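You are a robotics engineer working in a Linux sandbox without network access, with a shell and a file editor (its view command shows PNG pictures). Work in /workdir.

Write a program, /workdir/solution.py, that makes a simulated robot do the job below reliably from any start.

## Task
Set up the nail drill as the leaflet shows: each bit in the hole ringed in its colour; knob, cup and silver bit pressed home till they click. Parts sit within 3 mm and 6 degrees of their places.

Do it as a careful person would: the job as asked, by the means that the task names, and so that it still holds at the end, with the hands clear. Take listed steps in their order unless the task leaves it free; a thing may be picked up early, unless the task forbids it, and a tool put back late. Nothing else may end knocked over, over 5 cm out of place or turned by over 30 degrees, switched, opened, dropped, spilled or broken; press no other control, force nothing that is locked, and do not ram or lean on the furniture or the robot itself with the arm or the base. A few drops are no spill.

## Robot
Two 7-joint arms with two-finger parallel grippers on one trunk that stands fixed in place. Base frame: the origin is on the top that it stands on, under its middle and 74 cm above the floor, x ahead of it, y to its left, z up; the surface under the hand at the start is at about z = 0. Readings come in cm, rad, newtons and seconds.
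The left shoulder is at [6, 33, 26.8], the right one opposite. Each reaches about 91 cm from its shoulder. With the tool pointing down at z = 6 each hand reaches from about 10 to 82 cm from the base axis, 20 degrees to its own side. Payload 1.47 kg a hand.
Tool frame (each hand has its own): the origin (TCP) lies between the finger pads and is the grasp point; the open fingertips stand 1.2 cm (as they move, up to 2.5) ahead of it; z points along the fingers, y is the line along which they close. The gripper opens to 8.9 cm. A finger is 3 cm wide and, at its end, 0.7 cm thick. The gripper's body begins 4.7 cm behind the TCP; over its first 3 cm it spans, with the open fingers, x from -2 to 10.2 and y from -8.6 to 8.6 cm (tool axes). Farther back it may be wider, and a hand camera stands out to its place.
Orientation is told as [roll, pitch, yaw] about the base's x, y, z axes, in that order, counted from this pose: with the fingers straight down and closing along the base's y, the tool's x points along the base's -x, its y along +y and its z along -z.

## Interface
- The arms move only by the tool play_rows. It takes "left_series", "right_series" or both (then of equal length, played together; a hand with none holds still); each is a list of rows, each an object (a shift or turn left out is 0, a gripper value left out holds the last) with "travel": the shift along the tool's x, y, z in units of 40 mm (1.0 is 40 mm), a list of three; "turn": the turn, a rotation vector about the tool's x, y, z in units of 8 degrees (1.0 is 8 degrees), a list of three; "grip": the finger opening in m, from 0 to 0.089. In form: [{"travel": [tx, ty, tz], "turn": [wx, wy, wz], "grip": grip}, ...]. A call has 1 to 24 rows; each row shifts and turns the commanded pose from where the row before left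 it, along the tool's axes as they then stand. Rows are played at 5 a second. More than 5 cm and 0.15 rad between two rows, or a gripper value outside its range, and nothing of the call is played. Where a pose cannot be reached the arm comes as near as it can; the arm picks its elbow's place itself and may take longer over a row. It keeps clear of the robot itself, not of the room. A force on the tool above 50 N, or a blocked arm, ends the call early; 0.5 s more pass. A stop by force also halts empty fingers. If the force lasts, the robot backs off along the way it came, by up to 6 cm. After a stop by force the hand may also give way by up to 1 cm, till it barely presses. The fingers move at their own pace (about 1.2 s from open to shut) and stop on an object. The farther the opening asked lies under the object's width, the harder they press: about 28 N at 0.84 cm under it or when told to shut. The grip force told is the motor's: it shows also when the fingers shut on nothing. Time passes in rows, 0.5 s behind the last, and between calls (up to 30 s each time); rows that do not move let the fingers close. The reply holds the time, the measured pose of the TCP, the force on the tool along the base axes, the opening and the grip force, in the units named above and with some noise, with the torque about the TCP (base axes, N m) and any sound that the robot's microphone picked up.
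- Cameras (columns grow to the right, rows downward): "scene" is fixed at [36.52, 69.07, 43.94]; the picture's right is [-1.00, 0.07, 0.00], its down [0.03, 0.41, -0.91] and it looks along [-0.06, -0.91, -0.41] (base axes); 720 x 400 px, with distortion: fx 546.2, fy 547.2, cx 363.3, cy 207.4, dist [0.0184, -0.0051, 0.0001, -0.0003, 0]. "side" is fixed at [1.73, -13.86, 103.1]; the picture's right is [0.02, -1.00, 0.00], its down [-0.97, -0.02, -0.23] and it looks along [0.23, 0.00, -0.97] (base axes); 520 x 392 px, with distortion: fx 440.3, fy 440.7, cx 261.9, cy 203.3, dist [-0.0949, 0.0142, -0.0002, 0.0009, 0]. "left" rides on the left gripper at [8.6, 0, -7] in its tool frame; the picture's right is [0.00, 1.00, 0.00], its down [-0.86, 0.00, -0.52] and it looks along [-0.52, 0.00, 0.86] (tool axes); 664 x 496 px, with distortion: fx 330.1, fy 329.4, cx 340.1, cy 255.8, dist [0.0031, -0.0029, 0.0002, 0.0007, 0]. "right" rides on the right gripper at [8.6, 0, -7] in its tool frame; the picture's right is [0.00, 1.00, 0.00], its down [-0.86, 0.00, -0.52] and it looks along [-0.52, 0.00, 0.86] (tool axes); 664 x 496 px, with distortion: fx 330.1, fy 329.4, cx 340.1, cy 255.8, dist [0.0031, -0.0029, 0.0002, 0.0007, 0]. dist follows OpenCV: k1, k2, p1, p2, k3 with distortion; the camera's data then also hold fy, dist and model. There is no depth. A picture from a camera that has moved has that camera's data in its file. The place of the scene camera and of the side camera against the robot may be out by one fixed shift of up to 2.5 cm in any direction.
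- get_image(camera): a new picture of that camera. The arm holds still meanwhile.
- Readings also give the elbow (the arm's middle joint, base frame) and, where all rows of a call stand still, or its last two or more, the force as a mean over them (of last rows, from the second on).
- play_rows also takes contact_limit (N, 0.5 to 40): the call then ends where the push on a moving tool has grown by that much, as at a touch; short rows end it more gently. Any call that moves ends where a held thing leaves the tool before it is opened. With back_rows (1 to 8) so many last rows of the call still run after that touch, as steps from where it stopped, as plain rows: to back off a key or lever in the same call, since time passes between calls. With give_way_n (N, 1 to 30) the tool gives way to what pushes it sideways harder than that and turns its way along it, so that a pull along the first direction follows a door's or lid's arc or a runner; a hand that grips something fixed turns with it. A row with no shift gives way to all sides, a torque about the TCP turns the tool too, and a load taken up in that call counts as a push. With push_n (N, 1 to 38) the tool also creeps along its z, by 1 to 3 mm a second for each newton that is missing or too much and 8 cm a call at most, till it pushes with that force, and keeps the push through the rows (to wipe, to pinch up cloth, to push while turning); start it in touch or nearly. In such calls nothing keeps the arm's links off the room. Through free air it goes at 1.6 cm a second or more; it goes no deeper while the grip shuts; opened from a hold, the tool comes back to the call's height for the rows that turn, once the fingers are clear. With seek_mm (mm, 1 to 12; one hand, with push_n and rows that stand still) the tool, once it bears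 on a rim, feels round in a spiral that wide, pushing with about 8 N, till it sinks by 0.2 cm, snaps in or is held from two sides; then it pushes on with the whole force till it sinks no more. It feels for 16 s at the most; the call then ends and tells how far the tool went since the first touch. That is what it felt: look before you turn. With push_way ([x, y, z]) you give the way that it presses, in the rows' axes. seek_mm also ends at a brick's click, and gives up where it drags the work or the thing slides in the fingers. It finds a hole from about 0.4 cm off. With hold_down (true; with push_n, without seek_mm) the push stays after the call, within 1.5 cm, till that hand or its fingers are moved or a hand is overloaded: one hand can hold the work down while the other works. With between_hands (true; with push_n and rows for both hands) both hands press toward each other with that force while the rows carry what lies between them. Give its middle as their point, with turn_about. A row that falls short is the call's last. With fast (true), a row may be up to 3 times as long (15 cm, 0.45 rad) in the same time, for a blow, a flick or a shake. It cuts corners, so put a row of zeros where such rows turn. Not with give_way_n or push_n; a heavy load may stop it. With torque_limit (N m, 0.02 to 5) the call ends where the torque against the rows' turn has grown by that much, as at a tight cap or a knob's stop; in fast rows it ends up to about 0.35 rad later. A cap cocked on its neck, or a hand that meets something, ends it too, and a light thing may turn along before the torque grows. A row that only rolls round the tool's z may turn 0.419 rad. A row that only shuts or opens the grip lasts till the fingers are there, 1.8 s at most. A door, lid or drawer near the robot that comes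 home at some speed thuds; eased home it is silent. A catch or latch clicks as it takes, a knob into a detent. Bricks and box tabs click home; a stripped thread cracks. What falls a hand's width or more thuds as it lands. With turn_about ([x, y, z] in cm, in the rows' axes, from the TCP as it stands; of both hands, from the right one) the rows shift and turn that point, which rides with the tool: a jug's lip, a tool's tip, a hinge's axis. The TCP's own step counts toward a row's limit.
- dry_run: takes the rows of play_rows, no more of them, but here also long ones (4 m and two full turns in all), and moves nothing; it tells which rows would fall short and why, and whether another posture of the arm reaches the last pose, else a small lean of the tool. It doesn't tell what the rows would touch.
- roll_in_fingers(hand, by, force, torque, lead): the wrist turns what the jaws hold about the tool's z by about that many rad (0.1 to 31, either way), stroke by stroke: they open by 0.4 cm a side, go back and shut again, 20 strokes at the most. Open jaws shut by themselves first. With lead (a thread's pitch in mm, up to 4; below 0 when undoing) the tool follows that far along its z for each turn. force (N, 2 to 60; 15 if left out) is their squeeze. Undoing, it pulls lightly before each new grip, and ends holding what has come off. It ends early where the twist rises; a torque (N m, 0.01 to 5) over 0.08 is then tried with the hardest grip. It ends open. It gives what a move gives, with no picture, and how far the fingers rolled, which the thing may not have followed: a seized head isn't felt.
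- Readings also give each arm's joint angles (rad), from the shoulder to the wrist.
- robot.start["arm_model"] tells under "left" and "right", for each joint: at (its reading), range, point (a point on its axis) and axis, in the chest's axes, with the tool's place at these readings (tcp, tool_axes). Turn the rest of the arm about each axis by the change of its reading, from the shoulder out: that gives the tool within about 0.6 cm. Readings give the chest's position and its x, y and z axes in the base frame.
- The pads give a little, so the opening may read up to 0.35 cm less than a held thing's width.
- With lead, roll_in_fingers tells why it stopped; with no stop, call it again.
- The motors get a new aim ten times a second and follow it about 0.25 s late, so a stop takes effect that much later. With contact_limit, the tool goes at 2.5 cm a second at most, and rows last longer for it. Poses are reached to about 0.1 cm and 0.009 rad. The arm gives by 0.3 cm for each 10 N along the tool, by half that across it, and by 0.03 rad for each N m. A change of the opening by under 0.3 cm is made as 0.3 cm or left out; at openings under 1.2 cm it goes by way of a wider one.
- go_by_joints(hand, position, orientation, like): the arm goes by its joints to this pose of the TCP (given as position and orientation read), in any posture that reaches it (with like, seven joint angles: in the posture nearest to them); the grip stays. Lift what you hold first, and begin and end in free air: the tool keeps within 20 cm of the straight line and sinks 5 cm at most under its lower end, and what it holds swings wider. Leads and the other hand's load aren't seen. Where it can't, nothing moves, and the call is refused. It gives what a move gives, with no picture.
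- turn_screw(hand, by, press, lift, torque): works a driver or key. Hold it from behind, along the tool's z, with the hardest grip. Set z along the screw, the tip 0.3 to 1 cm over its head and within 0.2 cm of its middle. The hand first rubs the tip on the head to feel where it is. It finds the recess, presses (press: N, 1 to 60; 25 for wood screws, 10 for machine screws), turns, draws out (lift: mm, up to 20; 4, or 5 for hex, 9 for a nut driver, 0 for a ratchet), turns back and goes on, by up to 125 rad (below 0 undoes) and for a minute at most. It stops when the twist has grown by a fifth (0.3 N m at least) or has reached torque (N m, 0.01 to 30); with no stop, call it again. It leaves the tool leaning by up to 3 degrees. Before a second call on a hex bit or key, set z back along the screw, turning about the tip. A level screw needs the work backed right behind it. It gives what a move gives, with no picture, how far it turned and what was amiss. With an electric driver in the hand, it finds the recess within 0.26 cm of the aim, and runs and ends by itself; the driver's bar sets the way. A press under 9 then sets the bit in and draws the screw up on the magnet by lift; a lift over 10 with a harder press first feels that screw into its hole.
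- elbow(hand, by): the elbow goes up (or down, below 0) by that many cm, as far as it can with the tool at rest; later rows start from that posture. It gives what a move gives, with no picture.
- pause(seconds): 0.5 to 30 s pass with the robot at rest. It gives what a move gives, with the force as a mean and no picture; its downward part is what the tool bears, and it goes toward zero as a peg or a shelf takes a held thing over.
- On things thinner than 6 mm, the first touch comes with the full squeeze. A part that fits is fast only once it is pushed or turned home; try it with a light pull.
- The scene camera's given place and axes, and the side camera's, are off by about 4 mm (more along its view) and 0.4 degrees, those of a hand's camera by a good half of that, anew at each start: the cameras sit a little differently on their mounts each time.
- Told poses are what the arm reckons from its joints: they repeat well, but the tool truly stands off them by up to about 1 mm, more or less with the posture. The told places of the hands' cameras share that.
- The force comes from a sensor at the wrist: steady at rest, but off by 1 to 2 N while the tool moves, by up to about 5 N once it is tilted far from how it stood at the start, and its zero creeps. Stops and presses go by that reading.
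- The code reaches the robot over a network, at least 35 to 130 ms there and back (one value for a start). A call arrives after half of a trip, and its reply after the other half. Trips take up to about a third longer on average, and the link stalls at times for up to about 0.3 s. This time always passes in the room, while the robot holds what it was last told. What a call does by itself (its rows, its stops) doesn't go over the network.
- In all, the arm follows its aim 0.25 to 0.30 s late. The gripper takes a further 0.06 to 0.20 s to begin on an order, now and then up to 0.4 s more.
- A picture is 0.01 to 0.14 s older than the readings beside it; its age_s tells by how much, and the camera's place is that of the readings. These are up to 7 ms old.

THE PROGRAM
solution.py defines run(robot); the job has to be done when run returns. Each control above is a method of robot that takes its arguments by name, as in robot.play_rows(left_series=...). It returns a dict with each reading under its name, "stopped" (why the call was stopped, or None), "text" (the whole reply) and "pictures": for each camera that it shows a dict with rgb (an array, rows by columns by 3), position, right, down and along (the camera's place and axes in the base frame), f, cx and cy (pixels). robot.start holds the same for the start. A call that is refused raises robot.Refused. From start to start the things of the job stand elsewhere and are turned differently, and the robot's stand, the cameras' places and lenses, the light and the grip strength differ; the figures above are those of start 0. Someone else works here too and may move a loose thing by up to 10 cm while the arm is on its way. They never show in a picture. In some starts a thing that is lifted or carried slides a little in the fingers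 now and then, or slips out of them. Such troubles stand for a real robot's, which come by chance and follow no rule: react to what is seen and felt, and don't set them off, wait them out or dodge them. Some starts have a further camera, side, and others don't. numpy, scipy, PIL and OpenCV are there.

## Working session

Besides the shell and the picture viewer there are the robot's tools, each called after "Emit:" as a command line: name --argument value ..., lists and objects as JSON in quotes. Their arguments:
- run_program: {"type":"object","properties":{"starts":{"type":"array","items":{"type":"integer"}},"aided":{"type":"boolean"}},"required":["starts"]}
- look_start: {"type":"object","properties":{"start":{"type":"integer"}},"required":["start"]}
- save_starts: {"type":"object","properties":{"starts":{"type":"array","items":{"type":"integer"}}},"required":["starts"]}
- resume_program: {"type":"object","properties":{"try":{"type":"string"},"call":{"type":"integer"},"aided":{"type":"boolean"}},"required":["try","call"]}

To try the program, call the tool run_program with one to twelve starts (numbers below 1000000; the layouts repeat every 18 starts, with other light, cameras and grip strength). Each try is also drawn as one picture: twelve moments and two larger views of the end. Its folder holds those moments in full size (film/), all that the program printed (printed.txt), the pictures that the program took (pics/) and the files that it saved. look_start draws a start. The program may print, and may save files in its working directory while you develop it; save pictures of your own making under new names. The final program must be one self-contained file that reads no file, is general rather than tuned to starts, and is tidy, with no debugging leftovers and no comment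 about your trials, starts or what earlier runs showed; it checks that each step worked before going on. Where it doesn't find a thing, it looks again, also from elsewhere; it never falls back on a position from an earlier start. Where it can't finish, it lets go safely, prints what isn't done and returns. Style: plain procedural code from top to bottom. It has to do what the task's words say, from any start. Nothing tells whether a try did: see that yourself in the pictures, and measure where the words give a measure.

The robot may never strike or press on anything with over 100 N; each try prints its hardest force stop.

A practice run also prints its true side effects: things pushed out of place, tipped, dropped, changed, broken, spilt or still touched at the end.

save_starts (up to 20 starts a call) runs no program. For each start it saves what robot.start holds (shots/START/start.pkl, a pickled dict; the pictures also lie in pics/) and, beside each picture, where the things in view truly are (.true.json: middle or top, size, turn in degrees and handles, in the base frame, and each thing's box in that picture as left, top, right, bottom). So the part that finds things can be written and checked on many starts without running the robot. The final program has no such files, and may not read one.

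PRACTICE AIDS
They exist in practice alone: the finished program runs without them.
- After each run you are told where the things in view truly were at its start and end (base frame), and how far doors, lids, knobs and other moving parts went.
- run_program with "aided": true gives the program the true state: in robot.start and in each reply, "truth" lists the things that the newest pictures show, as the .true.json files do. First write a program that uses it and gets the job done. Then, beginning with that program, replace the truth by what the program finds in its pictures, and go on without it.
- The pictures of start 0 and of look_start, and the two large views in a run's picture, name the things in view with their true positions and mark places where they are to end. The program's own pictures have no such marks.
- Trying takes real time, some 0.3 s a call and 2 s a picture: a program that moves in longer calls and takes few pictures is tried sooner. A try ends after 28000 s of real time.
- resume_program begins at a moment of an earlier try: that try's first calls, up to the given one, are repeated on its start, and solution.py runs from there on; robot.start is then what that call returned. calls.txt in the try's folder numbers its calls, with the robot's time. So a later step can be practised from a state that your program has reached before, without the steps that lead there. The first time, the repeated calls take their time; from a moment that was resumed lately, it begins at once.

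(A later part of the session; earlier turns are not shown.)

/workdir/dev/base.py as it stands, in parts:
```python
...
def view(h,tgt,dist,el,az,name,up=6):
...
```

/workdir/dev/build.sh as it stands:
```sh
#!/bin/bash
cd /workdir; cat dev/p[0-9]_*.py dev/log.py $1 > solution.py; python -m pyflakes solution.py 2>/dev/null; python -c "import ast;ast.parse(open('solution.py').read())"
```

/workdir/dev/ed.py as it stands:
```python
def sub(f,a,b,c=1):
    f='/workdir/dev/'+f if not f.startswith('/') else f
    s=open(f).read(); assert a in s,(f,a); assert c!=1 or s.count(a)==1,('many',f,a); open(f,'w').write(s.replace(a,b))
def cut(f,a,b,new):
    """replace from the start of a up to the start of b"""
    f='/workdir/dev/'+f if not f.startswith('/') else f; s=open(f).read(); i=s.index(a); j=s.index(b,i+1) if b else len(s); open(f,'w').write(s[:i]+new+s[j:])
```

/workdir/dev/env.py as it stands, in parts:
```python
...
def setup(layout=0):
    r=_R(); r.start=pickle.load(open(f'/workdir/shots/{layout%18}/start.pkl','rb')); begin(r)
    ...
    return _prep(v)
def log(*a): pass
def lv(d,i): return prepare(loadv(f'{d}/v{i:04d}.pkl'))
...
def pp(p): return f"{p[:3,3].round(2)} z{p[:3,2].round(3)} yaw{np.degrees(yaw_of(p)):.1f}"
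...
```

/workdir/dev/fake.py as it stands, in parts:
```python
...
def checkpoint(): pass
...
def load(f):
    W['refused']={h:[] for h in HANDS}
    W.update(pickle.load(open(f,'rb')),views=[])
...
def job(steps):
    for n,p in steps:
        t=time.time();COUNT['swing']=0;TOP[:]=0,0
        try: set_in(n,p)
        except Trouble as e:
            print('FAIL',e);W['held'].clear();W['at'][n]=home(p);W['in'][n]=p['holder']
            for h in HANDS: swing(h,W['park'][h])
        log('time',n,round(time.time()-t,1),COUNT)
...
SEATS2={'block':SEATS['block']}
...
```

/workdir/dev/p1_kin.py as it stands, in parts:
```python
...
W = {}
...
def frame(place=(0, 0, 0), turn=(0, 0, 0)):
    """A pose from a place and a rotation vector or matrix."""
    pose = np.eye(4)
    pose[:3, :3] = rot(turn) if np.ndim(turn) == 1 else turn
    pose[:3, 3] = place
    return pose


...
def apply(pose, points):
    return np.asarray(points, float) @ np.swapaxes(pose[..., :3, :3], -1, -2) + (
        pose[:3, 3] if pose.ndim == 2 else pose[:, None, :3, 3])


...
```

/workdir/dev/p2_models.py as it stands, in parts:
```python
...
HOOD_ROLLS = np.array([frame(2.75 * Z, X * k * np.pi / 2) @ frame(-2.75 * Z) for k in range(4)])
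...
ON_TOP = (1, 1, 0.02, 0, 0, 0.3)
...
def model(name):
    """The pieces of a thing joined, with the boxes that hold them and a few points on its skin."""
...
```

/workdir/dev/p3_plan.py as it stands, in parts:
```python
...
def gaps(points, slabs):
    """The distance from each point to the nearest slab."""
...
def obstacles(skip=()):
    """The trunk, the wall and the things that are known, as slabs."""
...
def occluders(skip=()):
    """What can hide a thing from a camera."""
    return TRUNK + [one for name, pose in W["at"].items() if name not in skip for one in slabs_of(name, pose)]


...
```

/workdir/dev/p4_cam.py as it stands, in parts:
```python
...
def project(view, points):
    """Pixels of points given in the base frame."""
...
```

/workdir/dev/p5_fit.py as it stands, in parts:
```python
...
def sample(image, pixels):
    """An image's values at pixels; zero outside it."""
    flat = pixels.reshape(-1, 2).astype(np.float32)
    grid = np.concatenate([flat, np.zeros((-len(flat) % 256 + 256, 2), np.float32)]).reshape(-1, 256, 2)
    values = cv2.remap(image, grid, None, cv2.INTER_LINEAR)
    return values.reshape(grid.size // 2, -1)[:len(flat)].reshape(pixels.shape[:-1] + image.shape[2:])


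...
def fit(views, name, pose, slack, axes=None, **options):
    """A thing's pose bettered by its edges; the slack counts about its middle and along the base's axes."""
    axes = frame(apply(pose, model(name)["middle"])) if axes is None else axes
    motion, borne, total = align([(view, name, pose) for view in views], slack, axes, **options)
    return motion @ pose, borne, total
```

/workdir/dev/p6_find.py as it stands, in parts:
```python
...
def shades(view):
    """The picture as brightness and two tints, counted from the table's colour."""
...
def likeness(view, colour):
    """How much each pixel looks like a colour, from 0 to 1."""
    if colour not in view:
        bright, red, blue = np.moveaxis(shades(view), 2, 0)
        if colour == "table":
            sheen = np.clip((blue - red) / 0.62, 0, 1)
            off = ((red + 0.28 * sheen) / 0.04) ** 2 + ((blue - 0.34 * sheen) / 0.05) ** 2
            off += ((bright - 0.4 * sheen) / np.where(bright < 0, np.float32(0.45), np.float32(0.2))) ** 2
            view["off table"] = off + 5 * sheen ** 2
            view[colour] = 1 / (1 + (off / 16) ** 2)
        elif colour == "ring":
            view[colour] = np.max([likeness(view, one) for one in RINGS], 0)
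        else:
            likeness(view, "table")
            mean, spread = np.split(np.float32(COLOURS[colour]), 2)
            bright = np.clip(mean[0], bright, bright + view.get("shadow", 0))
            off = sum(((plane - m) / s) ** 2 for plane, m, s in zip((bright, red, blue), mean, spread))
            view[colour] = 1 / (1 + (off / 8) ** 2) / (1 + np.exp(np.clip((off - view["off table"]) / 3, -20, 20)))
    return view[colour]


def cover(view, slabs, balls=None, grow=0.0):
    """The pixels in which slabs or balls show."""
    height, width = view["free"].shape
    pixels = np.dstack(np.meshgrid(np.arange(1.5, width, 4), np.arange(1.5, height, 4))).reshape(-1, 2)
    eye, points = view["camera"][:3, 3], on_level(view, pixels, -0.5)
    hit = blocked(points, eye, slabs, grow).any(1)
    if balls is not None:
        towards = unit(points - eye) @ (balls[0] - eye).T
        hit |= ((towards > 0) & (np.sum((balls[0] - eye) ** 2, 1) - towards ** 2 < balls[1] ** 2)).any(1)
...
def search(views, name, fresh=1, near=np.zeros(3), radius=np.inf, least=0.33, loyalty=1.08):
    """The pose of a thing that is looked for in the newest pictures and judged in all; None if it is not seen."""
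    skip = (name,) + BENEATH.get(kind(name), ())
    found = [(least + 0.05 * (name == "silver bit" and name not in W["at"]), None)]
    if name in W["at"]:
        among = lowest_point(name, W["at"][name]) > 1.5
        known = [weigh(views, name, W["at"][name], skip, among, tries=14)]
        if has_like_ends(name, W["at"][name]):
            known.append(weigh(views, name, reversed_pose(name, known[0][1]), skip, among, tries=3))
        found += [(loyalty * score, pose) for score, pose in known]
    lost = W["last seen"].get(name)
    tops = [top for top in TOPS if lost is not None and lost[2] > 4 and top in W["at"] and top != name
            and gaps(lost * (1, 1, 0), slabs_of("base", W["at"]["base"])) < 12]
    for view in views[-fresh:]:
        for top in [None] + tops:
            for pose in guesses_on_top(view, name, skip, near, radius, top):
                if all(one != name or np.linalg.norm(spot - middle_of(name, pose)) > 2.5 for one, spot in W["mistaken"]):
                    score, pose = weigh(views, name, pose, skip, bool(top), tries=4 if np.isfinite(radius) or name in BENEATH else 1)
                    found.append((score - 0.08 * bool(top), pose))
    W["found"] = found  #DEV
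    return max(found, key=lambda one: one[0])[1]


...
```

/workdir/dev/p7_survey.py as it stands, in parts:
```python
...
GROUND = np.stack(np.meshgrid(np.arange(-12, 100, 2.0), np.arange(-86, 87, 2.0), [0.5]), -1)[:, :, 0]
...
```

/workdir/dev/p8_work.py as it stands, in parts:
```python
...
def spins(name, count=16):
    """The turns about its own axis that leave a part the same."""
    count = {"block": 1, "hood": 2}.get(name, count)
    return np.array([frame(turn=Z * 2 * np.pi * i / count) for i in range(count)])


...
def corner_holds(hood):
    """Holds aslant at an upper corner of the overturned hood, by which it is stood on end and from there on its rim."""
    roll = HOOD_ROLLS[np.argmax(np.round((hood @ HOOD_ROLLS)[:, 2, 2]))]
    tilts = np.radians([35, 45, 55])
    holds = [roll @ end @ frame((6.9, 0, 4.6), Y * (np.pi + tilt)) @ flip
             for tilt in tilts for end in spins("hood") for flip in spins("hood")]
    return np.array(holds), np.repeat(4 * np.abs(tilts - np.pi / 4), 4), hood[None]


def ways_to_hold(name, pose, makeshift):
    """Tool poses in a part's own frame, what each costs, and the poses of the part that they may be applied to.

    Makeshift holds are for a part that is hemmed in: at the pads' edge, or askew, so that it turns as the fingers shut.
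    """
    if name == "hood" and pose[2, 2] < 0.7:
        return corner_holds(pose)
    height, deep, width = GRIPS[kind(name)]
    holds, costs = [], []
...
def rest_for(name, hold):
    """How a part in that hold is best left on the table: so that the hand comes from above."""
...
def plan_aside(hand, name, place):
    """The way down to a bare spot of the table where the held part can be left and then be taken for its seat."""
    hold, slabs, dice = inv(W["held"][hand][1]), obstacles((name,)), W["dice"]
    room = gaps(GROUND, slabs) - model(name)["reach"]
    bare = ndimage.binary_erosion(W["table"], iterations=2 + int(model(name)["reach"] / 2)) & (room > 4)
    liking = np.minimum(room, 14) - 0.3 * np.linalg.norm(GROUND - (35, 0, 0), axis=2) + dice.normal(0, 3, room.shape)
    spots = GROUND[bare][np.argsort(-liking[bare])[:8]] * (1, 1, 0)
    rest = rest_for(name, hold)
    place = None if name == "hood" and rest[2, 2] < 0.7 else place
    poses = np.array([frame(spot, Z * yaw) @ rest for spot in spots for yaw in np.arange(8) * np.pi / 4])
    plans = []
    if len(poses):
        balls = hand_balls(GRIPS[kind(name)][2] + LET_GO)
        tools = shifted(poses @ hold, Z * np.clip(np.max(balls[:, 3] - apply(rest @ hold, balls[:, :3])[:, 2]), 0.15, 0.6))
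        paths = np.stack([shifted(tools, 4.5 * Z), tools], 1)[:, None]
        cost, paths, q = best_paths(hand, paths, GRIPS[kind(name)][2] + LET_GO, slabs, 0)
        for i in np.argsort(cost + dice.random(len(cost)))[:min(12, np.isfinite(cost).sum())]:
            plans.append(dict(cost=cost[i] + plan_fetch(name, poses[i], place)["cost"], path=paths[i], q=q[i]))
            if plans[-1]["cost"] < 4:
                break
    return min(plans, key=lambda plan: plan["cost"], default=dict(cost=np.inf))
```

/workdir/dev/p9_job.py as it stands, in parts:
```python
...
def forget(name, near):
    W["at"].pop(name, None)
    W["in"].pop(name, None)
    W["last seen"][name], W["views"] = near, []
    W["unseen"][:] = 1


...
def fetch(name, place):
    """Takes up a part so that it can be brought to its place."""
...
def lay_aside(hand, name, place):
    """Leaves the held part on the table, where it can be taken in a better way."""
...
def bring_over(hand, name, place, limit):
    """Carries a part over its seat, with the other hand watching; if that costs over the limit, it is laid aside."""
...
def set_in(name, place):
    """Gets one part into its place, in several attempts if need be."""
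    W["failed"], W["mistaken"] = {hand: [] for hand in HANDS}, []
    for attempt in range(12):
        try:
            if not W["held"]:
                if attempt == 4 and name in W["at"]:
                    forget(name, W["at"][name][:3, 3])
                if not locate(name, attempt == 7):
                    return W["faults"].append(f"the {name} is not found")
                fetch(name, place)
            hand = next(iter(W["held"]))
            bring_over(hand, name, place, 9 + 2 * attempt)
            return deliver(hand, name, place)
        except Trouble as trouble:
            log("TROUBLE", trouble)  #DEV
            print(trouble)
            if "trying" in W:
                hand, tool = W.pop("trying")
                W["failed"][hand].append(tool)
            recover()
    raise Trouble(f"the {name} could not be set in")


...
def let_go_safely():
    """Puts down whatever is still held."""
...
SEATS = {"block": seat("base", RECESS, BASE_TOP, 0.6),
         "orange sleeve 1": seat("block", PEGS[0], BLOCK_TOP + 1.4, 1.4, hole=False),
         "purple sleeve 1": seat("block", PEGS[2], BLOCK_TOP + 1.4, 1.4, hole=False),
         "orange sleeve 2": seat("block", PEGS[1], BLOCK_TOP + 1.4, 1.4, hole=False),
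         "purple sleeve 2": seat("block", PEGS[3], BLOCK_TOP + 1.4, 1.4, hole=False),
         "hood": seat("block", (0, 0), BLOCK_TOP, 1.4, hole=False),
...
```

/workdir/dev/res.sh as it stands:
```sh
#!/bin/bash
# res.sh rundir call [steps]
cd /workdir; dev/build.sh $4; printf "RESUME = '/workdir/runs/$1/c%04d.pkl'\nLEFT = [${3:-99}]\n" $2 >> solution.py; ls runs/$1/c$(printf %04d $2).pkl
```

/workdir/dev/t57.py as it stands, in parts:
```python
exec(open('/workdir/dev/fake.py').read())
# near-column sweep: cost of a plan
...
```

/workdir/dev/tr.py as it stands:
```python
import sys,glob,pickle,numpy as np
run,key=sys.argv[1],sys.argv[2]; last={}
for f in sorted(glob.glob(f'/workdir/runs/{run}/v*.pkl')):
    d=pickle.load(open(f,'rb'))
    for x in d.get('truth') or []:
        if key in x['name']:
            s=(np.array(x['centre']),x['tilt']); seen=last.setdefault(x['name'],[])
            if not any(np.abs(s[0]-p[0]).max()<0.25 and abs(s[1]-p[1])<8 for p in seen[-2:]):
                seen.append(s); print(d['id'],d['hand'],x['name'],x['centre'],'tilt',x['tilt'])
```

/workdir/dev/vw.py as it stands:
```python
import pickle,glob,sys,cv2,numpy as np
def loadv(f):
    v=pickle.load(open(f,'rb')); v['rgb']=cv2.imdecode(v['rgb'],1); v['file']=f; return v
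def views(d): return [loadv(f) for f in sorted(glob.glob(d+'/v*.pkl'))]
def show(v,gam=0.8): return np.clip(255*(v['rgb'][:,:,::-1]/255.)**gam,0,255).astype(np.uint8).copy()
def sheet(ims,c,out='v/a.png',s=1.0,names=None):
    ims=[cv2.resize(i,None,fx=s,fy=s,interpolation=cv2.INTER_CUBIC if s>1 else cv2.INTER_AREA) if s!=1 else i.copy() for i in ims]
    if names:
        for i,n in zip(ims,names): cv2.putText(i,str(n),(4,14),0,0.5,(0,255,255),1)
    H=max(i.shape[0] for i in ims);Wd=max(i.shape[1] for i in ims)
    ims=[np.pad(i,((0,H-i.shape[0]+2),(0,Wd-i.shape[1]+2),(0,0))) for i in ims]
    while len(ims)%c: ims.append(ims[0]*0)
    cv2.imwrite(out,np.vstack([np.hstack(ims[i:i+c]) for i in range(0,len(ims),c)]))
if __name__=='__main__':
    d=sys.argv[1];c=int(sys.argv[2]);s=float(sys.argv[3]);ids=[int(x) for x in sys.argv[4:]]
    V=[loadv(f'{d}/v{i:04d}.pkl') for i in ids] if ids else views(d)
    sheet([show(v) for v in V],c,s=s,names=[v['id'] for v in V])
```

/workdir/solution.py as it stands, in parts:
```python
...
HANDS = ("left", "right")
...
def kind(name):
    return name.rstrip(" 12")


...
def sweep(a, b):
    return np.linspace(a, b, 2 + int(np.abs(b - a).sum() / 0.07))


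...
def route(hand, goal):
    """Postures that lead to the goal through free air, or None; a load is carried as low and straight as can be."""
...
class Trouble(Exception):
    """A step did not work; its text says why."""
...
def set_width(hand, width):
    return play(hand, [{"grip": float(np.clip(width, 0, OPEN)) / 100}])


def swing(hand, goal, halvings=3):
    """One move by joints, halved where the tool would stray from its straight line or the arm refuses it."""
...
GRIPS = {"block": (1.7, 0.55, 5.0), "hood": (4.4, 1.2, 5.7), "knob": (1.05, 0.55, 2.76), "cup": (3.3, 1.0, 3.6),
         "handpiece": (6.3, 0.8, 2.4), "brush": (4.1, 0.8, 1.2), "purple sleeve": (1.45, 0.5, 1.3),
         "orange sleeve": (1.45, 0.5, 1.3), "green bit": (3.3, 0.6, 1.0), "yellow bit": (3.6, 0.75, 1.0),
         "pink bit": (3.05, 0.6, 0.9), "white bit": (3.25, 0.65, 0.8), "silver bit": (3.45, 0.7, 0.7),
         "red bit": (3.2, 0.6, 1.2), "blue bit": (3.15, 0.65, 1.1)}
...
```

```bash
cd /workdir && cat > dev/t62.py <<'E'
exec(open('/workdir/dev/fake.py').read())
for d in sys.argv[1:]:
    setup(int(d.split('start')[1]))
    f=[f for f in sorted(glob.glob(d+'/c*.pkl')) if pickle.load(open(f,'rb'))['steps'][0]=='hood'][0]
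    for k in (1,2,3):
        load(f); SEATS2=W['seats']; W['at']['hood']=W['at']['hood']@HOOD_ROLLS[k]; W['mistaken']=[]
        out=[]
        def log(*a):
            if a[0] in('plan','aside','TROUBLE'): out.append(' '.join(str(x) for x in a[:4] if 'yaw' not in str(x)).replace('hood ',''))
        _p=print
        def print(*a): pass
        t=time.time(); job([('hood',SEATS['hood'])]); print=_p
        print(d[5:],k,round(time.time()-t),[o for o in out if 'anew' not in o])
E
timeout 550 python3 dev/t62.py runs/027_start31 runs/027_start56 runs/027_start62 runs/020_start12 2>&1 | cut -c1-300
```

```text
027_start31 1 2 ['plan left 0.5', 'aside 1.5', 'plan left 0.8', 'aside 2.2', 'plan left 0.6']
027_start31 2 2 ['plan left 0.5', 'aside 1.6', 'plan left 0.3', 'aside 1.7', 'plan left 0.6']
027_start31 3 2 ['plan left 0.5', 'aside 1.3', 'plan left 0.4', 'aside 1.7', 'plan left 0.6']
027_start56 1 2 ['plan left 0.2', 'aside 1.2', 'plan right 0.2', 'aside 1.4', 'plan right 0.3']
027_start56 2 2 ['plan left 0.2', 'aside 1.3', 'plan right 0.2', 'aside 2.1', 'plan right 0.9']
027_start56 3 2 ['plan left 0.2', 'aside 1.1', 'plan right 0.2', 'aside 2.0', 'plan right 0.9']
027_start62 1 2 ['plan left 0.5', 'aside 1.3', 'plan left 0.3', 'aside 1.8', 'plan left 0.4']
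027_start62 2 1 ['plan left 0.5', 'aside 2.6', 'plan left 1.4', 'TROUBLE there is no room to lay the down', 'TROUBLE there is no room to lay the down', 'TROUBLE there is no room to lay the down', 'TROUBLE there is no room to lay the down', 'TROUBLE there is no room to lay the down', 'TROUBLE there i
027_start62 3 3 ['plan left 0.5', 'aside 1.3', 'plan left 0.7', 'aside 2.7', 'plan left 0.4']
020_start12 1 5 ['plan right 0.4', 'aside 1.1', 'plan right 0.2', 'aside 1.5', 'plan right 0.6']
020_start12 2 2 ['plan right 0.4', 'aside 1.3', 'plan right 0.2', 'aside 2.1', 'plan right 1.0']
020_start12 3 2 ['plan right 0.4', 'aside 2.9', 'plan right 1.6', 'TROUBLE there is no room to lay the down', 'TROUBLE there is no room to lay the down', 'TROUBLE there is no room to lay the down', 'TROUBLE there is no room to lay the down', 'TROUBLE there is no room to lay the down', 'TROUBLE there
```

```bash
cd /workdir && cat > dev/t63.py <<'E'
exec(open('/workdir/dev/fake.py').read())
for d in sys.argv[1:]:
    setup(int(d.split('start')[1]))
    fs=[f for f in sorted(glob.glob(d+'/c*.pkl')) if pickle.load(open(f,'rb'))['steps'][0]=='hood']
    if not fs: continue
    load(fs[0]); name='hood'; slabs=obstacles((name,))
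    room = gaps(GROUND, slabs) - model(name)["reach"]
    bare = ndimage.binary_erosion(W["table"], iterations=2 + int(model(name)["reach"] / 2)) & (room > 4)
    print(d[5:],W['table'].sum(),bare.sum(),(room>4).sum(), GROUND[bare][:,:2].mean(0).round(0) if bare.any() else '')
E
timeout 550 python3 dev/t63.py runs/027* runs/020_start1? runs/023* 2>&1 | cut -c1-300
```

```text
027_start31 1596 20 1473 [56. 39.]
027_start32 2224 170 1497 [ 48. -19.]
027_start52 1801 54 1463 [42. 25.]
027_start56 2200 298 1539 [33.  3.]
027_start62 1665 63 1550 [49. 18.]
027_start77 1943 64 1491 [44. -2.]
020_start10 1592 76 1519 [54. 38.]
020_start11 1903 7 1554 [31. 49.]
020_start12 1588 113 1740 [ 60. -17.]
020_start13 1967 59 1473 [47. 32.]
020_start17 1785 71 1553 [57. 30.]
023_start32 2267 204 1351 [49. -5.]
023_start33 1828 98 1510 [58. 16.]
023_start34 1916 76 1463 [ 44. -31.]
023_start37 1509 78 1514 [47. 25.]
023_start48 1647 69 1741 [ 63. -17.]
```

```bash
cd /workdir && cat > /tmp/e2.py <<'E'
exec(open('/workdir/dev/ed.py').read())
cut('p8_work.py','''    room = gaps(GROUND, slabs) - model(name)["reach"]''','''    plans = []
    if len(poses):''','''    room = np.minimum(gaps(GROUND, slabs), 2 * ndimage.distance_transform_edt(W["table"])).astype(np.float32)
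    liking = np.minimum(room, 14) - 0.3 * np.linalg.norm(GROUND - (35, 0, 0), axis=2) + dice.normal(0, 3, room.shape)
    spots = GROUND[room > 7][np.argsort(-liking[room > 7])[:12]] * (1, 1, 0)
    rest = rest_for(name, hold)
    place = None if name == "hood" and rest[2, 2] < 0.7 else place
    poses = np.reshape([frame(spot, Z * yaw) @ rest for spot in spots for yaw in np.arange(8) * np.pi / 4], (-1, 4, 4))
    poses = poses[sample(room, (apply(poses, model(name)["skin"]) - GROUND[0, 0])[..., :2] / 2).min(1) > 4]
''')
E
python3 /tmp/e2.py; timeout 550 python3 dev/t62.py runs/027_start31 runs/027_start62 runs/020_start12 runs/020_start11 runs/020_start13 runs/020_start17 runs/023_start48 runs/027_start52 2>&1 | cut -c1-200
```

```text
027_start31 1 3 ['plan left 0.5', 'aside 1.4', 'plan left 0.2', 'aside 1.5', 'plan left 0.6']
027_start31 2 3 ['plan left 0.5', 'aside 1.6', 'plan left 0.3', 'aside 1.6', 'plan left 0.5']
027_start31 3 3 ['plan left 0.5', 'aside 1.1', 'plan left 0.1', 'aside 1.4', 'plan left 0.6']
027_start62 1 2 ['plan left 0.5', 'aside 2.2', 'plan left 1.1', 'aside 1.9', 'plan right 0.9']
027_start62 2 2 ['plan left 0.5', 'aside 1.6', 'plan left 0.4', 'aside 2.2', 'plan left 0.4']
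027_start62 3 7 ['plan left 0.5', 'aside 1.3', 'plan left 1.1', 'aside 3.9', 'plan left 2.5']
020_start12 1 4 ['plan right 0.4', 'aside 1.0', 'plan right 0.2', 'aside 1.5', 'plan right 0.7']
020_start12 2 3 ['plan right 0.4', 'aside 1.2', 'plan right 0.3', 'aside 1.4', 'plan right 0.6']
020_start12 3 2 ['plan right 0.4', 'aside 1.1', 'plan right 0.2', 'aside 1.5', 'plan left 0.7']
020_start11 1 14 ['plan right 0.3', 'aside 1.4', 'plan left 0.8', 'aside 2.3', 'plan right 1.1']
020_start11 2 10 ['plan right 0.3', 'aside 2.2', 'plan right 1.0', 'TROUBLE there is no room to lay the down', 'aside 2.8', 'plan left 1.6']
020_start11 3 6 ['plan right 0.3', 'aside 0.8', 'plan left 0.3', 'aside 2.4', 'plan right 1.1']
020_start13 1 5 ['plan left 0.3', 'aside 2.8', 'plan left 1.4', 'aside 1.8', 'plan left 0.6']
020_start13 2 2 ['plan left 0.3', 'aside 1.1', 'plan right 0.3', 'aside 1.5', 'plan left 0.6']
020_start13 3 2 ['plan left 0.3', 'aside 1.6', 'plan left 0.7', 'aside 1.5', 'plan left 0.6']
020_start17 1 12 ['plan left 0.9', 'aside 2.0', 'plan left 1.2', 'aside 2.4', 'plan left 0.5']
020_start17 2 2 ['plan left 0.9', 'aside 1.1', 'plan left 0.4', 'aside 1.9', 'plan left 0.6']
020_start17 3 2 ['plan left 0.9', 'aside 1.1', 'plan left 0.3', 'aside 1.7', 'plan left 0.6']
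023_start48 1 3 ['plan right 0.3', 'aside 1.1', 'plan right 0.2', 'aside 1.4', 'plan right 0.7']
023_start48 2 2 ['plan right 0.3', 'aside 3.3', 'plan right 2.1', 'aside 2.3', 'plan right 0.7']
023_start48 3 2 ['plan right 0.3', 'aside 1.3', 'plan right 0.2', 'aside 1.6', 'plan right 0.7']
027_start52 1 2 ['plan left 0.4', 'aside 1.1', 'plan left 0.3', 'aside 1.6', 'plan right 0.7']
027_start52 2 3 ['plan left 0.4', 'aside 1.0', 'plan right 0.3', 'aside 1.6', 'plan right 0.7']
027_start52 3 1 ['plan left 0.4', 'aside 1.7', 'plan left 0.9', 'TROUBLE there is no room to lay the down', 'TROUBLE there is no room to lay the down', 'TROUBLE there is no room to lay the down', 'TRO
```

```bash
cd /workdir && cat > /tmp/e3.py <<'E'
exec(open('/workdir/dev/ed.py').read())
cut('p8_work.py','''    tilts = np.radians([35, 45, 55])''','''def ways_to_hold''','''    holds = np.array([roll @ end @ frame((6.9, 0, 4.6), Y * (np.pi + tilt)) @ frame(turn=Z * flip)
                      for tilt, flip in np.radians([(33, 180), (35, 0), (45, 0)]) for end in spins("hood")])
    return holds, 2.0 * ((hood @ holds)[:, 2, 0] < 0), hood[None]


''')
E
python3 /tmp/e3.py; timeout 550 python3 dev/t62.py runs/027_start62 runs/020_start12 runs/020_start11 runs/020_start13 runs/020_start17 runs/023_start48 runs/027_start52 2>&1 | cut -c1-200
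```

```text
027_start62 1 4 ['plan left 0.5', 'aside 1.2', 'plan right 0.5', 'aside 1.9', 'plan right 0.7']
027_start62 2 3 ['plan left 0.5', 'aside 3.6', 'plan left 2.4', 'aside 1.9', 'plan left 0.5']
027_start62 3 8 ['plan left 0.5', 'aside 1.3', 'plan left 1.0', 'aside 1.9', 'plan right 0.9']
020_start12 1 3 ['plan right 0.4', 'aside 1.2', 'plan right 0.4', 'aside 1.4', 'plan left 0.7']
020_start12 2 2 ['plan right 0.4', 'aside 1.2', 'plan right 0.4', 'aside 1.4', 'plan left 0.8']
020_start12 3 3 ['plan right 0.4', 'aside 1.0', 'plan left 0.4', 'aside 2.1', 'plan left 0.7']
020_start11 1 9 ['plan right 0.3', 'aside 1.5', 'plan left 0.9', 'aside 1.6', 'plan right 0.7']
020_start11 2 11 ['plan right 0.3', 'aside 3.7', 'plan right 2.6', 'aside 2.8', 'plan right 0.6']
020_start11 3 6 ['plan right 0.3', 'aside 0.8', 'plan left 0.3', 'aside 1.5', 'plan right 0.7']
020_start13 1 2 ['plan left 0.3', 'aside 1.7', 'plan right 1.0', 'aside 1.3', 'plan left 0.6']
020_start13 2 5 ['plan left 0.3', 'aside 2.9', 'plan left 1.3', 'aside 1.7', 'plan left 0.5']
020_start13 3 3 ['plan left 0.3', 'aside 1.2', 'plan left 0.9', 'aside 1.4', 'plan left 0.5']
020_start17 1 8 ['plan left 0.3', 'aside 2.6', 'plan left 1.1', 'aside 2.7', 'plan left 0.6']
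020_start17 2 3 ['plan left 0.3', 'aside 1.0', 'plan left 0.4', 'aside 1.8', 'plan left 0.6']
020_start17 3 2 ['plan left 0.3', 'aside 1.0', 'plan left 0.5', 'aside 1.8', 'plan left 0.6']
023_start48 1 3 ['plan right 0.3', 'aside 1.1', 'plan right 0.4', 'aside 3.3', 'plan right 1.8']
023_start48 2 4 ['plan right 0.3', 'aside 2.8', 'plan right 1.4', 'aside 3.9', 'plan right 1.8']
023_start48 3 4 ['plan right 0.3', 'aside 1.2', 'plan left 0.6', 'aside 2.7', 'plan right 2.0']
027_start52 1 3 ['plan right 0.3', 'aside 1.0', 'plan left 0.4', 'aside 1.4', 'plan right 0.7']
027_start52 2 3 ['plan right 0.3', 'aside 2.0', 'plan right 1.4', 'aside 1.7', 'plan right 0.6']
027_start52 3 3 ['plan right 0.3', 'aside 1.1', 'plan right 0.3', 'aside 1.3', 'plan right 0.6']
```

```bash
cd /workdir && cat > dev/x5.py <<'E'


_set_in = set_in


def set_in(name, place):
    global by_red_band
    if name == "hood" and "hood" not in W["last seen"]:
        real = by_red_band
        by_red_band = lambda views, hood, like: hood @ HOOD_ROLLS[np.argmax((hood @ HOOD_ROLLS)[:, :3, 2] @ like[:3, 2])]
        W["at"]["hood"] = W["at"]["hood"] @ HOOD_ROLLS[2]
        W["last seen"]["hood"] = W["at"]["hood"][:3, 3]
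        while W["at"]["hood"][2, 2] < 0.7:
            fetch(name, place)
            lay_aside(next(iter(W["held"])), name, place)
        by_red_band = real
        log("RES overturned")
        forget("hood", W["at"]["hood"][:3, 3])
        checkpoint()
    _set_in(name, place)
E
grep -n "checkpoint\|plan hood" runs/027_start31/log.txt | grep -B1 "plan hood"; dev/res.sh 027_start31 331 2 dev/x5.py
```

```text
652:[ 331  565.5  1207 cpu 162] checkpoint
653:[ 331  565.5  1207 cpu 162] plan hood left 0.5 7.3 [-0.    0.    5.36] z[ 0.  0. -1.] yaw180.0
runs/027_start31/c0331.pkl
```

Emit:
resume_program --try "027_start31" --call 331 --aided true

```text
start 31: the program ran to its end; ended at 749 s after 96 calls; force stops 0; side effects: none; picture: runs/028_start31/film.png
truly, at the start (base frame, cm): bit block middle [8.6, 10.6, 1.7], turned 178.0 degrees; green bullet bit middle [29.5, 18.3, 3.0], turned 90.0 degrees; yellow barrel bit middle [29.5, 27.9, 2.8], turned 90.0 degrees; pink cone bit middle [29.5, 11.9, 2.8], turned 90.0 degrees; blue ball bit middle [14.1, 24.0, 0.4], turned 92.0 degrees; white flame bit middle [29.5, 15.1, 2.8], turned 90.0 degrees; red drum bit middle [7.2, 19.4, 0.6], turned 83.0 degrees; wire brush middle [29.5, 8.8, 3.7], turned 90.0 degrees; orange sanding sleeve middle [18.0, -35.6, 1.0], turned 23.0 degrees; orange sanding sleeve middle [44.6, -26.2, 1.0], turned 24.0 degrees; purple sanding sleeve middle [39.2, -21.8, 1.0], turned -113.0 degrees; purple sanding sleeve middle [29.5, -49.8, 1.0], turned -155.0 degrees; clear hood middle [46.9, 22.3, 2.8], turned -55.0 degrees; drill handpiece middle [29.2, -34.4, 1.8], turned -26.0 degrees; speed knob middle [44.1, -14.6, 0.9], turned -50.0 degrees; charging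 cup middle [11.1, -18.5, 1.8], turned 19.0 degrees
truly, at the end (base frame, cm): 
Not done: the hood is not found; dev stop; the knob is not set in; the brush is not set in; the cup is not set in; the handpiece is not set in; the silver bit is not set in
```

```bash
cd /workdir; grep -v "go_b\|look \| play " runs/028_start31/log.txt | cut -c1-200 | head -70; python3 dev/tr.py runs/028_start31 hood | head -30
```

```text
[ 331  565.5   557 cpu   1] checkpoint
[ 331  565.5   558 cpu   1] plan hood left 0.5 7.3 [-6.9 -0.   0.9] z[0.57 0.   0.82] yaw0.0
[ 337  575.9   567 cpu   2] recheck hood 0.98 [47.05 22.27  5.49] z[-0. -0. -1.] yaw-54.7 -> [47.   22.27  5.52] z[-0. -0. -1.] yaw-54.7
[ 339  580.1   570 cpu   2] pick landing [ 0.09 -0.01  0.06]
[ 341  584.0   575 cpu   3] aside hood 1.9 [40.7  12.65 14.87] z[ 0.58  0.58 -0.57] yaw-135.3
[ 350  599.8   596 cpu   3] plan hood left 0.3 7.3 [-6.9  0.   4.6] z[ 0.55 -0.   -0.84] yaw-180.0
[ 355  606.1   603 cpu   4] recheck hood 0.74 [40.04 12.06  7.75] z[ 0.71  0.7  -0.  ] yaw156.8 -> [44.04 15.96  7.87] z[-0.71 -0.7   0.  ] yaw-135.2
[ 357  610.1   607 cpu   4] pick landing [ 0.01 -0.05 -0.03]
[ 359  613.8   611 cpu   4] aside hood 1.3 [42.02 -0.89  4.74] z[-0.    0.55 -0.84] yaw-90.0
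[ 366  627.1   627 cpu   5] RES overturned
[ 366  627.1   627 cpu   5] checkpoint
[ 366  627.1   627 cpu   5] hunt ['hood'] [42.   6.   0.5]
[ 368  628.5   630 cpu   5] hunt ['hood'] [56.  12.   0.5]
[ 370  631.4   635 cpu   7] hunt ['hood'] [26.   8.   0.5]
[ 372  636.0   642 cpu   9] hunt ['hood'] [ 46.  -16.    0.5]
[ 375  642.7   649 cpu   9] hunt ['hood'] [10.  14.   0.5]
[ 378  648.5   657 cpu  11] hunt ['hood'] [48.  26.   0.5]
[ 380  652.8   662 cpu  12] hunt ['hood'] [ 12.  -10.    0.5]
[ 383  659.8   670 cpu  13] hunt ['hood'] [ 40.  -32.    0.5]
[ 385  662.5   675 cpu  14] hunt ['hood'] [34.  44.   0.5]
[ 388  668.5   683 cpu  15] hunt ['hood'] [-10.  -10.    0.5]
[ 397  689.7   704 cpu  18] hunt ['hood'] [ 56.  -44.    0.5]
[ 401  700.1   716 cpu  20] hunt ['hood'] [6.  2.  0.5]
[ 404  706.9   725 cpu  22] hunt ['hood'] [36.   0.   0.5]
[ 406  710.4   730 cpu  23] hunt ['hood'] [ 2.  44.   0.5]
[ 409  716.1   737 cpu  25] hunt ['hood'] [66.  46.   0.5]
[ 411  719.8   743 cpu  26] hunt ['hood'] [ 4.  26.   0.5]
[ 414  725.3   750 cpu  28] hunt ['hood'] [ 22.  -24.    0.5]
[ 417  733.9   761 cpu  29] hunt ['hood'] [  0.  -48.    0.5]
[ 419  736.9   766 cpu  30] hunt ['hood'] [26.  24.   0.5]
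[ 422  743.3   773 cpu  31] hunt ['hood'] [66.   8.   0.5]
[ 424  748.6   780 cpu  33] checkpoint
[ 424  748.6   780 cpu  33] END ['the hood is not found', 'dev stop', 'the knob is not set in'] 7
```

```bash
cd /workdir && cat > dev/t60.py <<'E'
exec(open('/workdir/dev/env.py').read())
d='/workdir/runs/'+sys.argv[1]
setup(int(d.split('start')[1]))
ims=[];nm=[]
for i in map(int,sys.argv[2:]):
    v=lv(d,i)
    t=[x for x in v['truth'] or [] if 'hood' in x['name']]
    print(i,v['hand'],t and {k:t[0][k] for k in t[0] if k in('centre','size','yaw','tilt')})
    ims.append(show(v,0.7)); nm.append(i)
sheet(ims,3,names=nm,s=0.9)
E
ls runs/028_start31/v*; python3 dev/t60.py 028_start31 355 368 370 372 380 406
```

```text
runs/028_start31/v0337.pkl
runs/028_start31/v0355.pkl
runs/028_start31/v0368.pkl
runs/028_start31/v0370.pkl
runs/028_start31/v0372.pkl
runs/028_start31/v0375.pkl
runs/028_start31/v0378.pkl
runs/028_start31/v0380.pkl
runs/028_start31/v0383.pkl
runs/028_start31/v0385.pkl
runs/028_start31/v0388.pkl
runs/028_start31/v0397.pkl
runs/028_start31/v0401.pkl
runs/028_start31/v0404.pkl
runs/028_start31/v0406.pkl
runs/028_start31/v0409.pkl
runs/028_start31/v0411.pkl
runs/028_start31/v0414.pkl
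runs/028_start31/v0417.pkl
runs/028_start31/v0419.pkl
runs/028_start31/v0422.pkl
runs/028_start31/v0424.pkl
355 left {'centre': [42.1, 14.0, 7.9], 'size': [15.7, 5.7, 5.5], 'yaw': 45.0, 'tilt': 90}
368 left []
370 left []
372 left []
380 left []
406 left []
```

View /workdir/v/a.png

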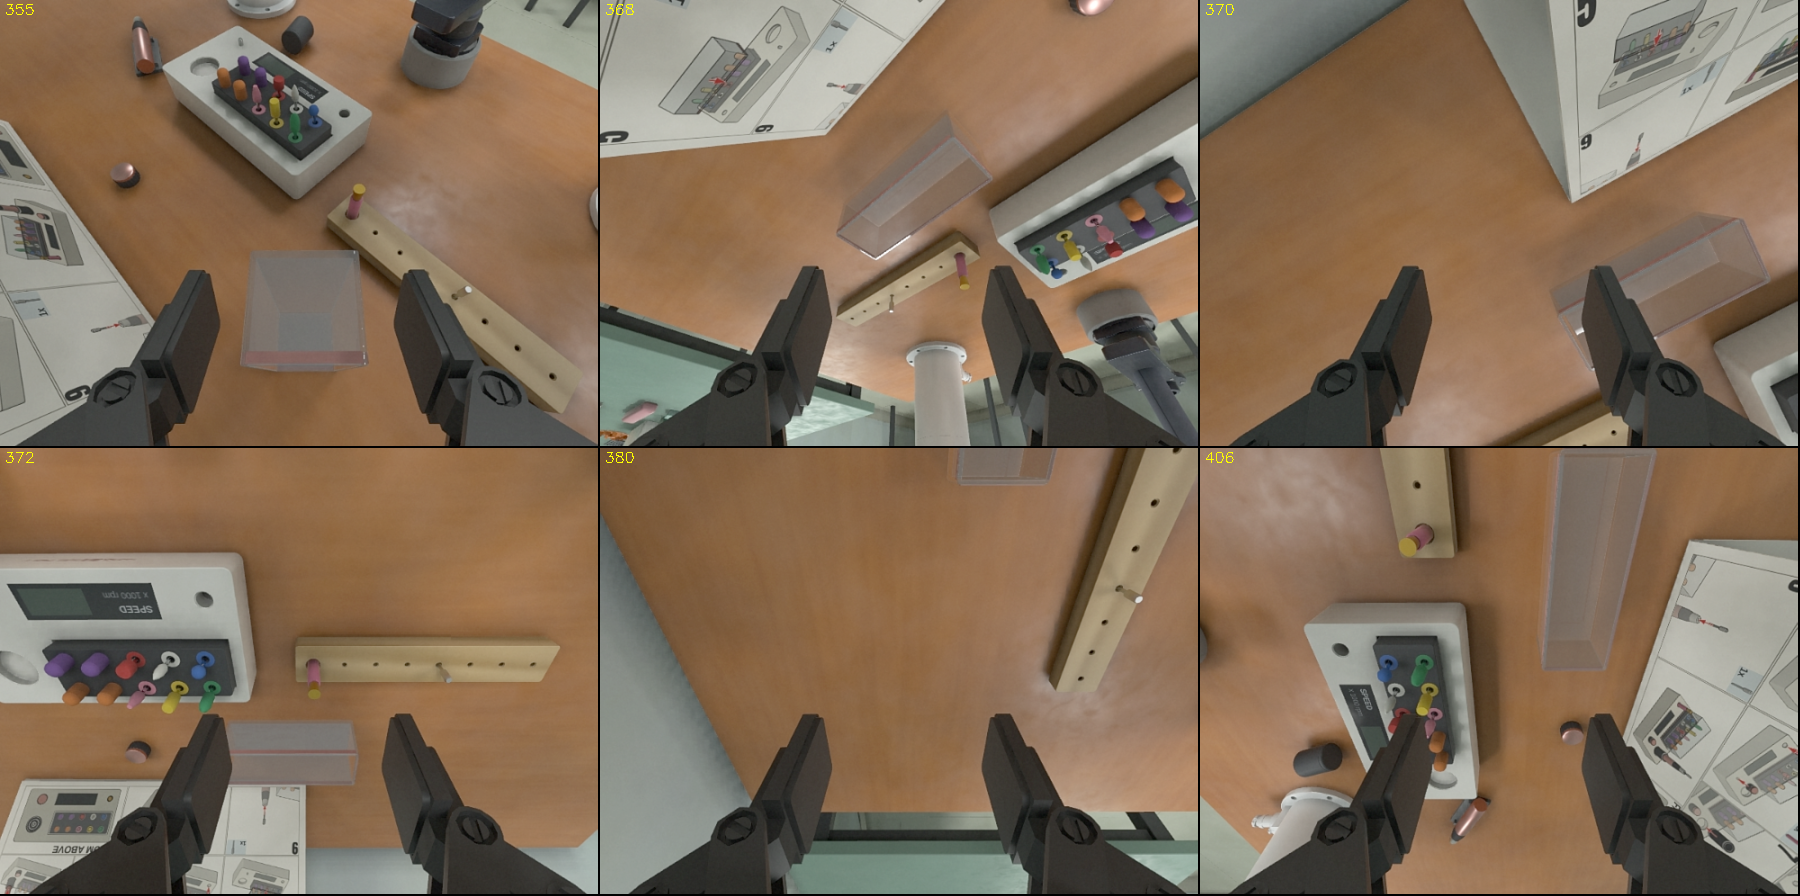

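```bash
cd /workdir && cat > dev/t64.py <<'E'
exec(open('/workdir/dev/env.py').read())
d='/workdir/runs/028_start31'; setup(31); W.update(pickle.load(open(d+'/c0366.pkl','rb')),views=[])
p=frame((42.02,-0.89,4.74),Z*0)
v=lv(d,406)
tool=None
# pose from the lay-aside
hold=HOOD_ROLLS[0]@spins('hood')[1]@frame((6.9,0,4.6),Y*(np.pi+np.radians(33)))@frame(turn=Z*np.pi)
p=frame((42.02,6.0,0),Z*np.pi/2)
V=[lv(d,i) for i in (368,370,372,406)]
p,b,t=fit(V,'hood',p,ON_TOP,others=occluders(),spans=(12,8,4,3,2)); print(pp(p),b,t)
for v in V:
    pts=apply(p,model('hood')['centre']); px=project(v,pts); ok=(sample(v['free'],px)>0.9)&(np.sum((v['camera'][:3,3]-pts)*(model('hood')['normal']@p[:3,:3].T),1)>0)
    s=sample(shades(v),px[ok]); print(v['id'],np.percentile(s,(10,50,90),axis=0).T.round(2).tolist())
    ring=apply(p,[(x,y,0) for x in range(-7,8) for y in (-4.5,4.5)]);px=project(v,ring);s=sample(shades(v),px[sample(v['free'],px)>0.9]);print('   table',np.percentile(s,(10,50,90),axis=0).T.round(2).tolist())
    W['last seen']['hood']=p[:3,3]
    print('  band',pp(by_red_band([v],p,p)))
E
sed -i 's/^def log(\*a): pass/def log(*a):\n    if os.environ.get("V"): print(*a)/' dev/env.py; V=1 python3 dev/t64.py
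```

```text
[42.04  5.94 -0.01] z[0. 0. 1.] yaw89.8 0.9377798935114976 1767.8655614780557
368 [[-0.05, 0.04, 0.25], [-0.27, -0.19, -0.07], [0.17, 0.32, 0.37]]
   table [[-0.1, -0.03, 0.15], [-0.2, -0.06, -0.01], [0.06, 0.17, 0.33]]
  band [-0.06 -0.05 -0.02 -0.1 ]
  band [42.04  5.94  5.49] z[ 0. -0. -1.] yaw89.8
370 [[0.05, 0.12, 0.27], [-0.27, -0.18, -0.09], [0.24, 0.35, 0.41]]
   table [[0.02, 0.07, 0.14], [-0.15, -0.06, -0.04], [0.11, 0.19, 0.3]]
  band [-0.05  0.01  0.03 -0.09]
  band [42.04  5.94  5.49] z[ 0. -0. -1.] yaw89.8
372 [[0.02, 0.1, 0.15], [-0.38, -0.29, -0.17], [0.4, 0.45, 0.5]]
   table [[-0.17, -0.01, 0.09], [-0.32, -0.15, 0.0], [0.02, 0.25, 0.45]]
  band [-0.05 -0.09  0.11 -0.01]
  band [42.04  5.94  5.49] z[ 0. -0. -1.] yaw89.8
406 [[0.07, 0.13, 0.23], [-0.28, -0.2, -0.04], [0.11, 0.34, 0.4]]
   table [[-0.01, 0.07, 0.11], [-0.22, -0.1, 0.03], [-0.08, 0.16, 0.37]]
  band [ 0.04 -0.09 -0.04 -0.02]
  band [42.04  5.94 -0.01] z[0. 0. 1.] yaw89.8
```

```bash
cd /workdir && cat > /tmp/e4.py <<'E'
exec(open('/workdir/dev/ed.py').read())
sub('p6_find.py','''            view[colour] = 1 / (1 + (off / 8) ** 2) / (1 + np.exp(np.clip((off - view["off table"]) / 3, -20, 20)))
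    return view[colour]
''','''            view[colour] = 1 / (1 + (off / 8) ** 2) / (1 + np.exp(np.clip((off - view["off table"]) / 3, -20, 20)))
        if colour == "clear" and "hood" in W["last seen"]:
            view[colour] = np.maximum(view[colour], veiled(bright, red, blue))
    return view[colour]


def veiled(bright, red, blue):
    """Where the table shows a little greyer than round about, as it does through one wall of an overturned hood."""
    grey = cv2.GaussianBlur(blue - red, (0, 0), 1.5)
    step = grey - cv2.morphologyEx(grey, cv2.MORPH_OPEN, np.ones((111, 111), np.uint8))
    return np.clip((step - 0.08) / 0.15, 0, 1) / (1 + (((bright - 0.1) / 0.25) ** 2 + ((red + blue - 0.12) / 0.12) ** 2) ** 2)
''')
E
python3 /tmp/e4.py; cat > dev/t64.py <<'E'
exec(open('/workdir/dev/env.py').read())
d='/workdir/runs/028_start31'; setup(31); W.update(pickle.load(open(d+'/c0366.pkl','rb')),views=[])
ims=[]
for i in (368,370,372,375,378,380,406,419):
    v=lv(d,i); t=time.time(); p=search([v],'hood')
    print(i,None if p is None else pp(p),np.round(sorted([f[0] for f in W['found']])[::-1][:4],2),round(time.time()-t,1))
    ims.append(np.repeat((255*likeness(v,'clear')).astype(np.uint8)[...,None],3,2))
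sheet(ims,4,s=0.6)
E
python3 dev/t64.py
```

```text
368 [42.05  5.89 -0.01] z[0. 0. 1.] yaw-90.2 [0.44 0.33 0.21 0.21] 1.9
370 [42.01  5.94 -0.  ] z[0. 0. 1.] yaw-90.4 [0.58 0.58 0.58 0.58] 1.8
372 [41.96  6.02 -0.01] z[0. 0. 1.] yaw-90.2 [0.8  0.8  0.79 0.79] 1.7
375 None [0.33 0.21 0.2  0.19] 1.8
378 [47.15 12.25 -0.  ] z[0. 0. 1.] yaw10.2 [0.39 0.39 0.35 0.33] 1.6
380 None [0.33 0.25 0.2  0.19] 1.8
406 [42.06  5.97  0.  ] z[0. 0. 1.] yaw-90.1 [0.87 0.87 0.86 0.79] 1.7
419 None [0.33] 1.5
```

View /workdir/v/a.png

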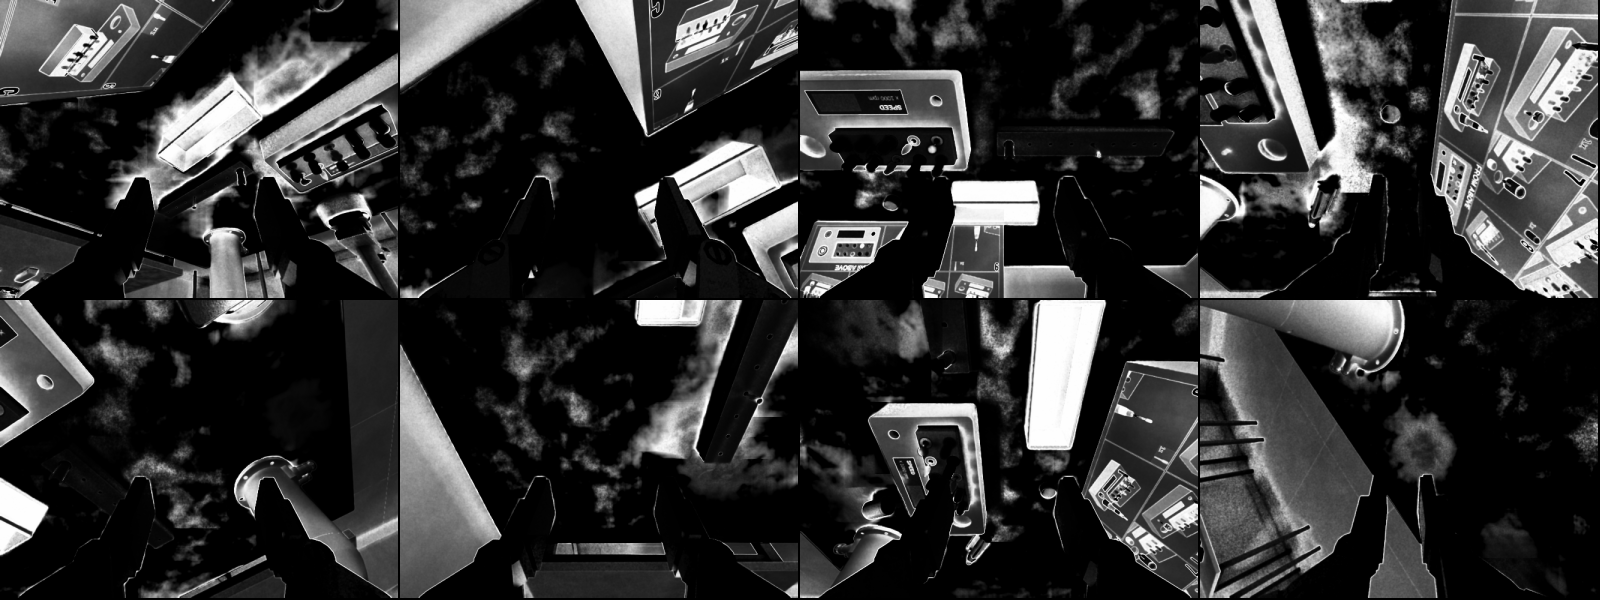

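```bash
cd /workdir && cat > /tmp/e5.py <<'E'
exec(open('/workdir/dev/ed.py').read())
sub('p9_job.py','''    """Gets one part into its place, in several attempts if need be."""
    W["failed"], W["mistaken"] = {hand: [] for hand in HANDS}, []
''','''    """Gets one part into its place, in several attempts if need be; a hold that has failed twice is given up."""
    W["failed"], W["mistaken"], taken = {hand: [] for hand in HANDS}, [], 0
''')
sub('p9_job.py','''                fetch(name, place)
            hand = next(iter(W["held"]))
            bring_over(hand, name, place, 9 + 2 * attempt)
''','''                taken = attempt
                fetch(name, place)
            hand = next(iter(W["held"]))
            bring_over(hand, name, place, 9 + 2 * attempt if (attempt - taken) % 3 < 2 else -1)
''')
E
python3 /tmp/e5.py; cat > dev/x6.py <<'E'


_set_in, _travel, _recover = set_in, travel, recover
_D = {}


def travel(hand, goal):
    if hand in W["held"] and _D.get("drop") == W["held"][hand][0]:
        way = route(hand, goal)
        if way is not None:
            name = _D.pop("drop")
            pts = [W["q"][hand]] + way
            qs = np.vstack([sweep(a, b) for a, b in zip(pts, pts[1:])])
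            owner = np.concatenate([[i] * len(sweep(a, b)) for i, (a, b) in enumerate(zip(pts, pts[1:]))])
            k = int(_D["dice"].uniform(0.1, 1) * (len(qs) - 1))
            for q in way[:owner[k]] + [qs[k]]:
                swing(hand, q)
            log("RES drop", name, round(k / len(qs), 2), pp(W["tool"][hand] @ W["held"][hand][1]))
            set_width(hand, GRIPS[kind(name)][2] + 1.5)
            raise Trouble("dropped on purpose")
    _travel(hand, goal)


def recover():
    _recover()
    if _time.time() - _D["t0"] > 800:
        raise Trouble("dev timeout")


def set_in(name, place):
    dice = _D.setdefault("dice", np.random.default_rng(int(abs(W["at"]["base"][1, 3]) * 1e5)))
    _D["t0"] = _time.time()
    _D["drop"] = name if dice.random() < {"hood": 1, "block": 0.3, "cup": 0.5, "knob": 0.5, "handpiece": 0.5}.get(name, 0.25) else None
    faults, drop = len(W["faults"]), _D["drop"]
    try:
        _set_in(name, place)
    except Trouble as trouble:
        W["faults"].append(str(trouble))
        let_go_safely()
    log("RES", name, "dropped" if drop else "", W["faults"][faults:] or "ok", round(_time.time() - _D["t0"]))
E
dev/build.sh dev/x6.py; python3 -c "import ast;ast.parse(open('solution.py').read())"; rm -rf runs/020_start1[456] runs/025* runs/026*; df -h . | tail -1
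```

```text
/dev/vda        252G  5.9G   76G   8% /
```

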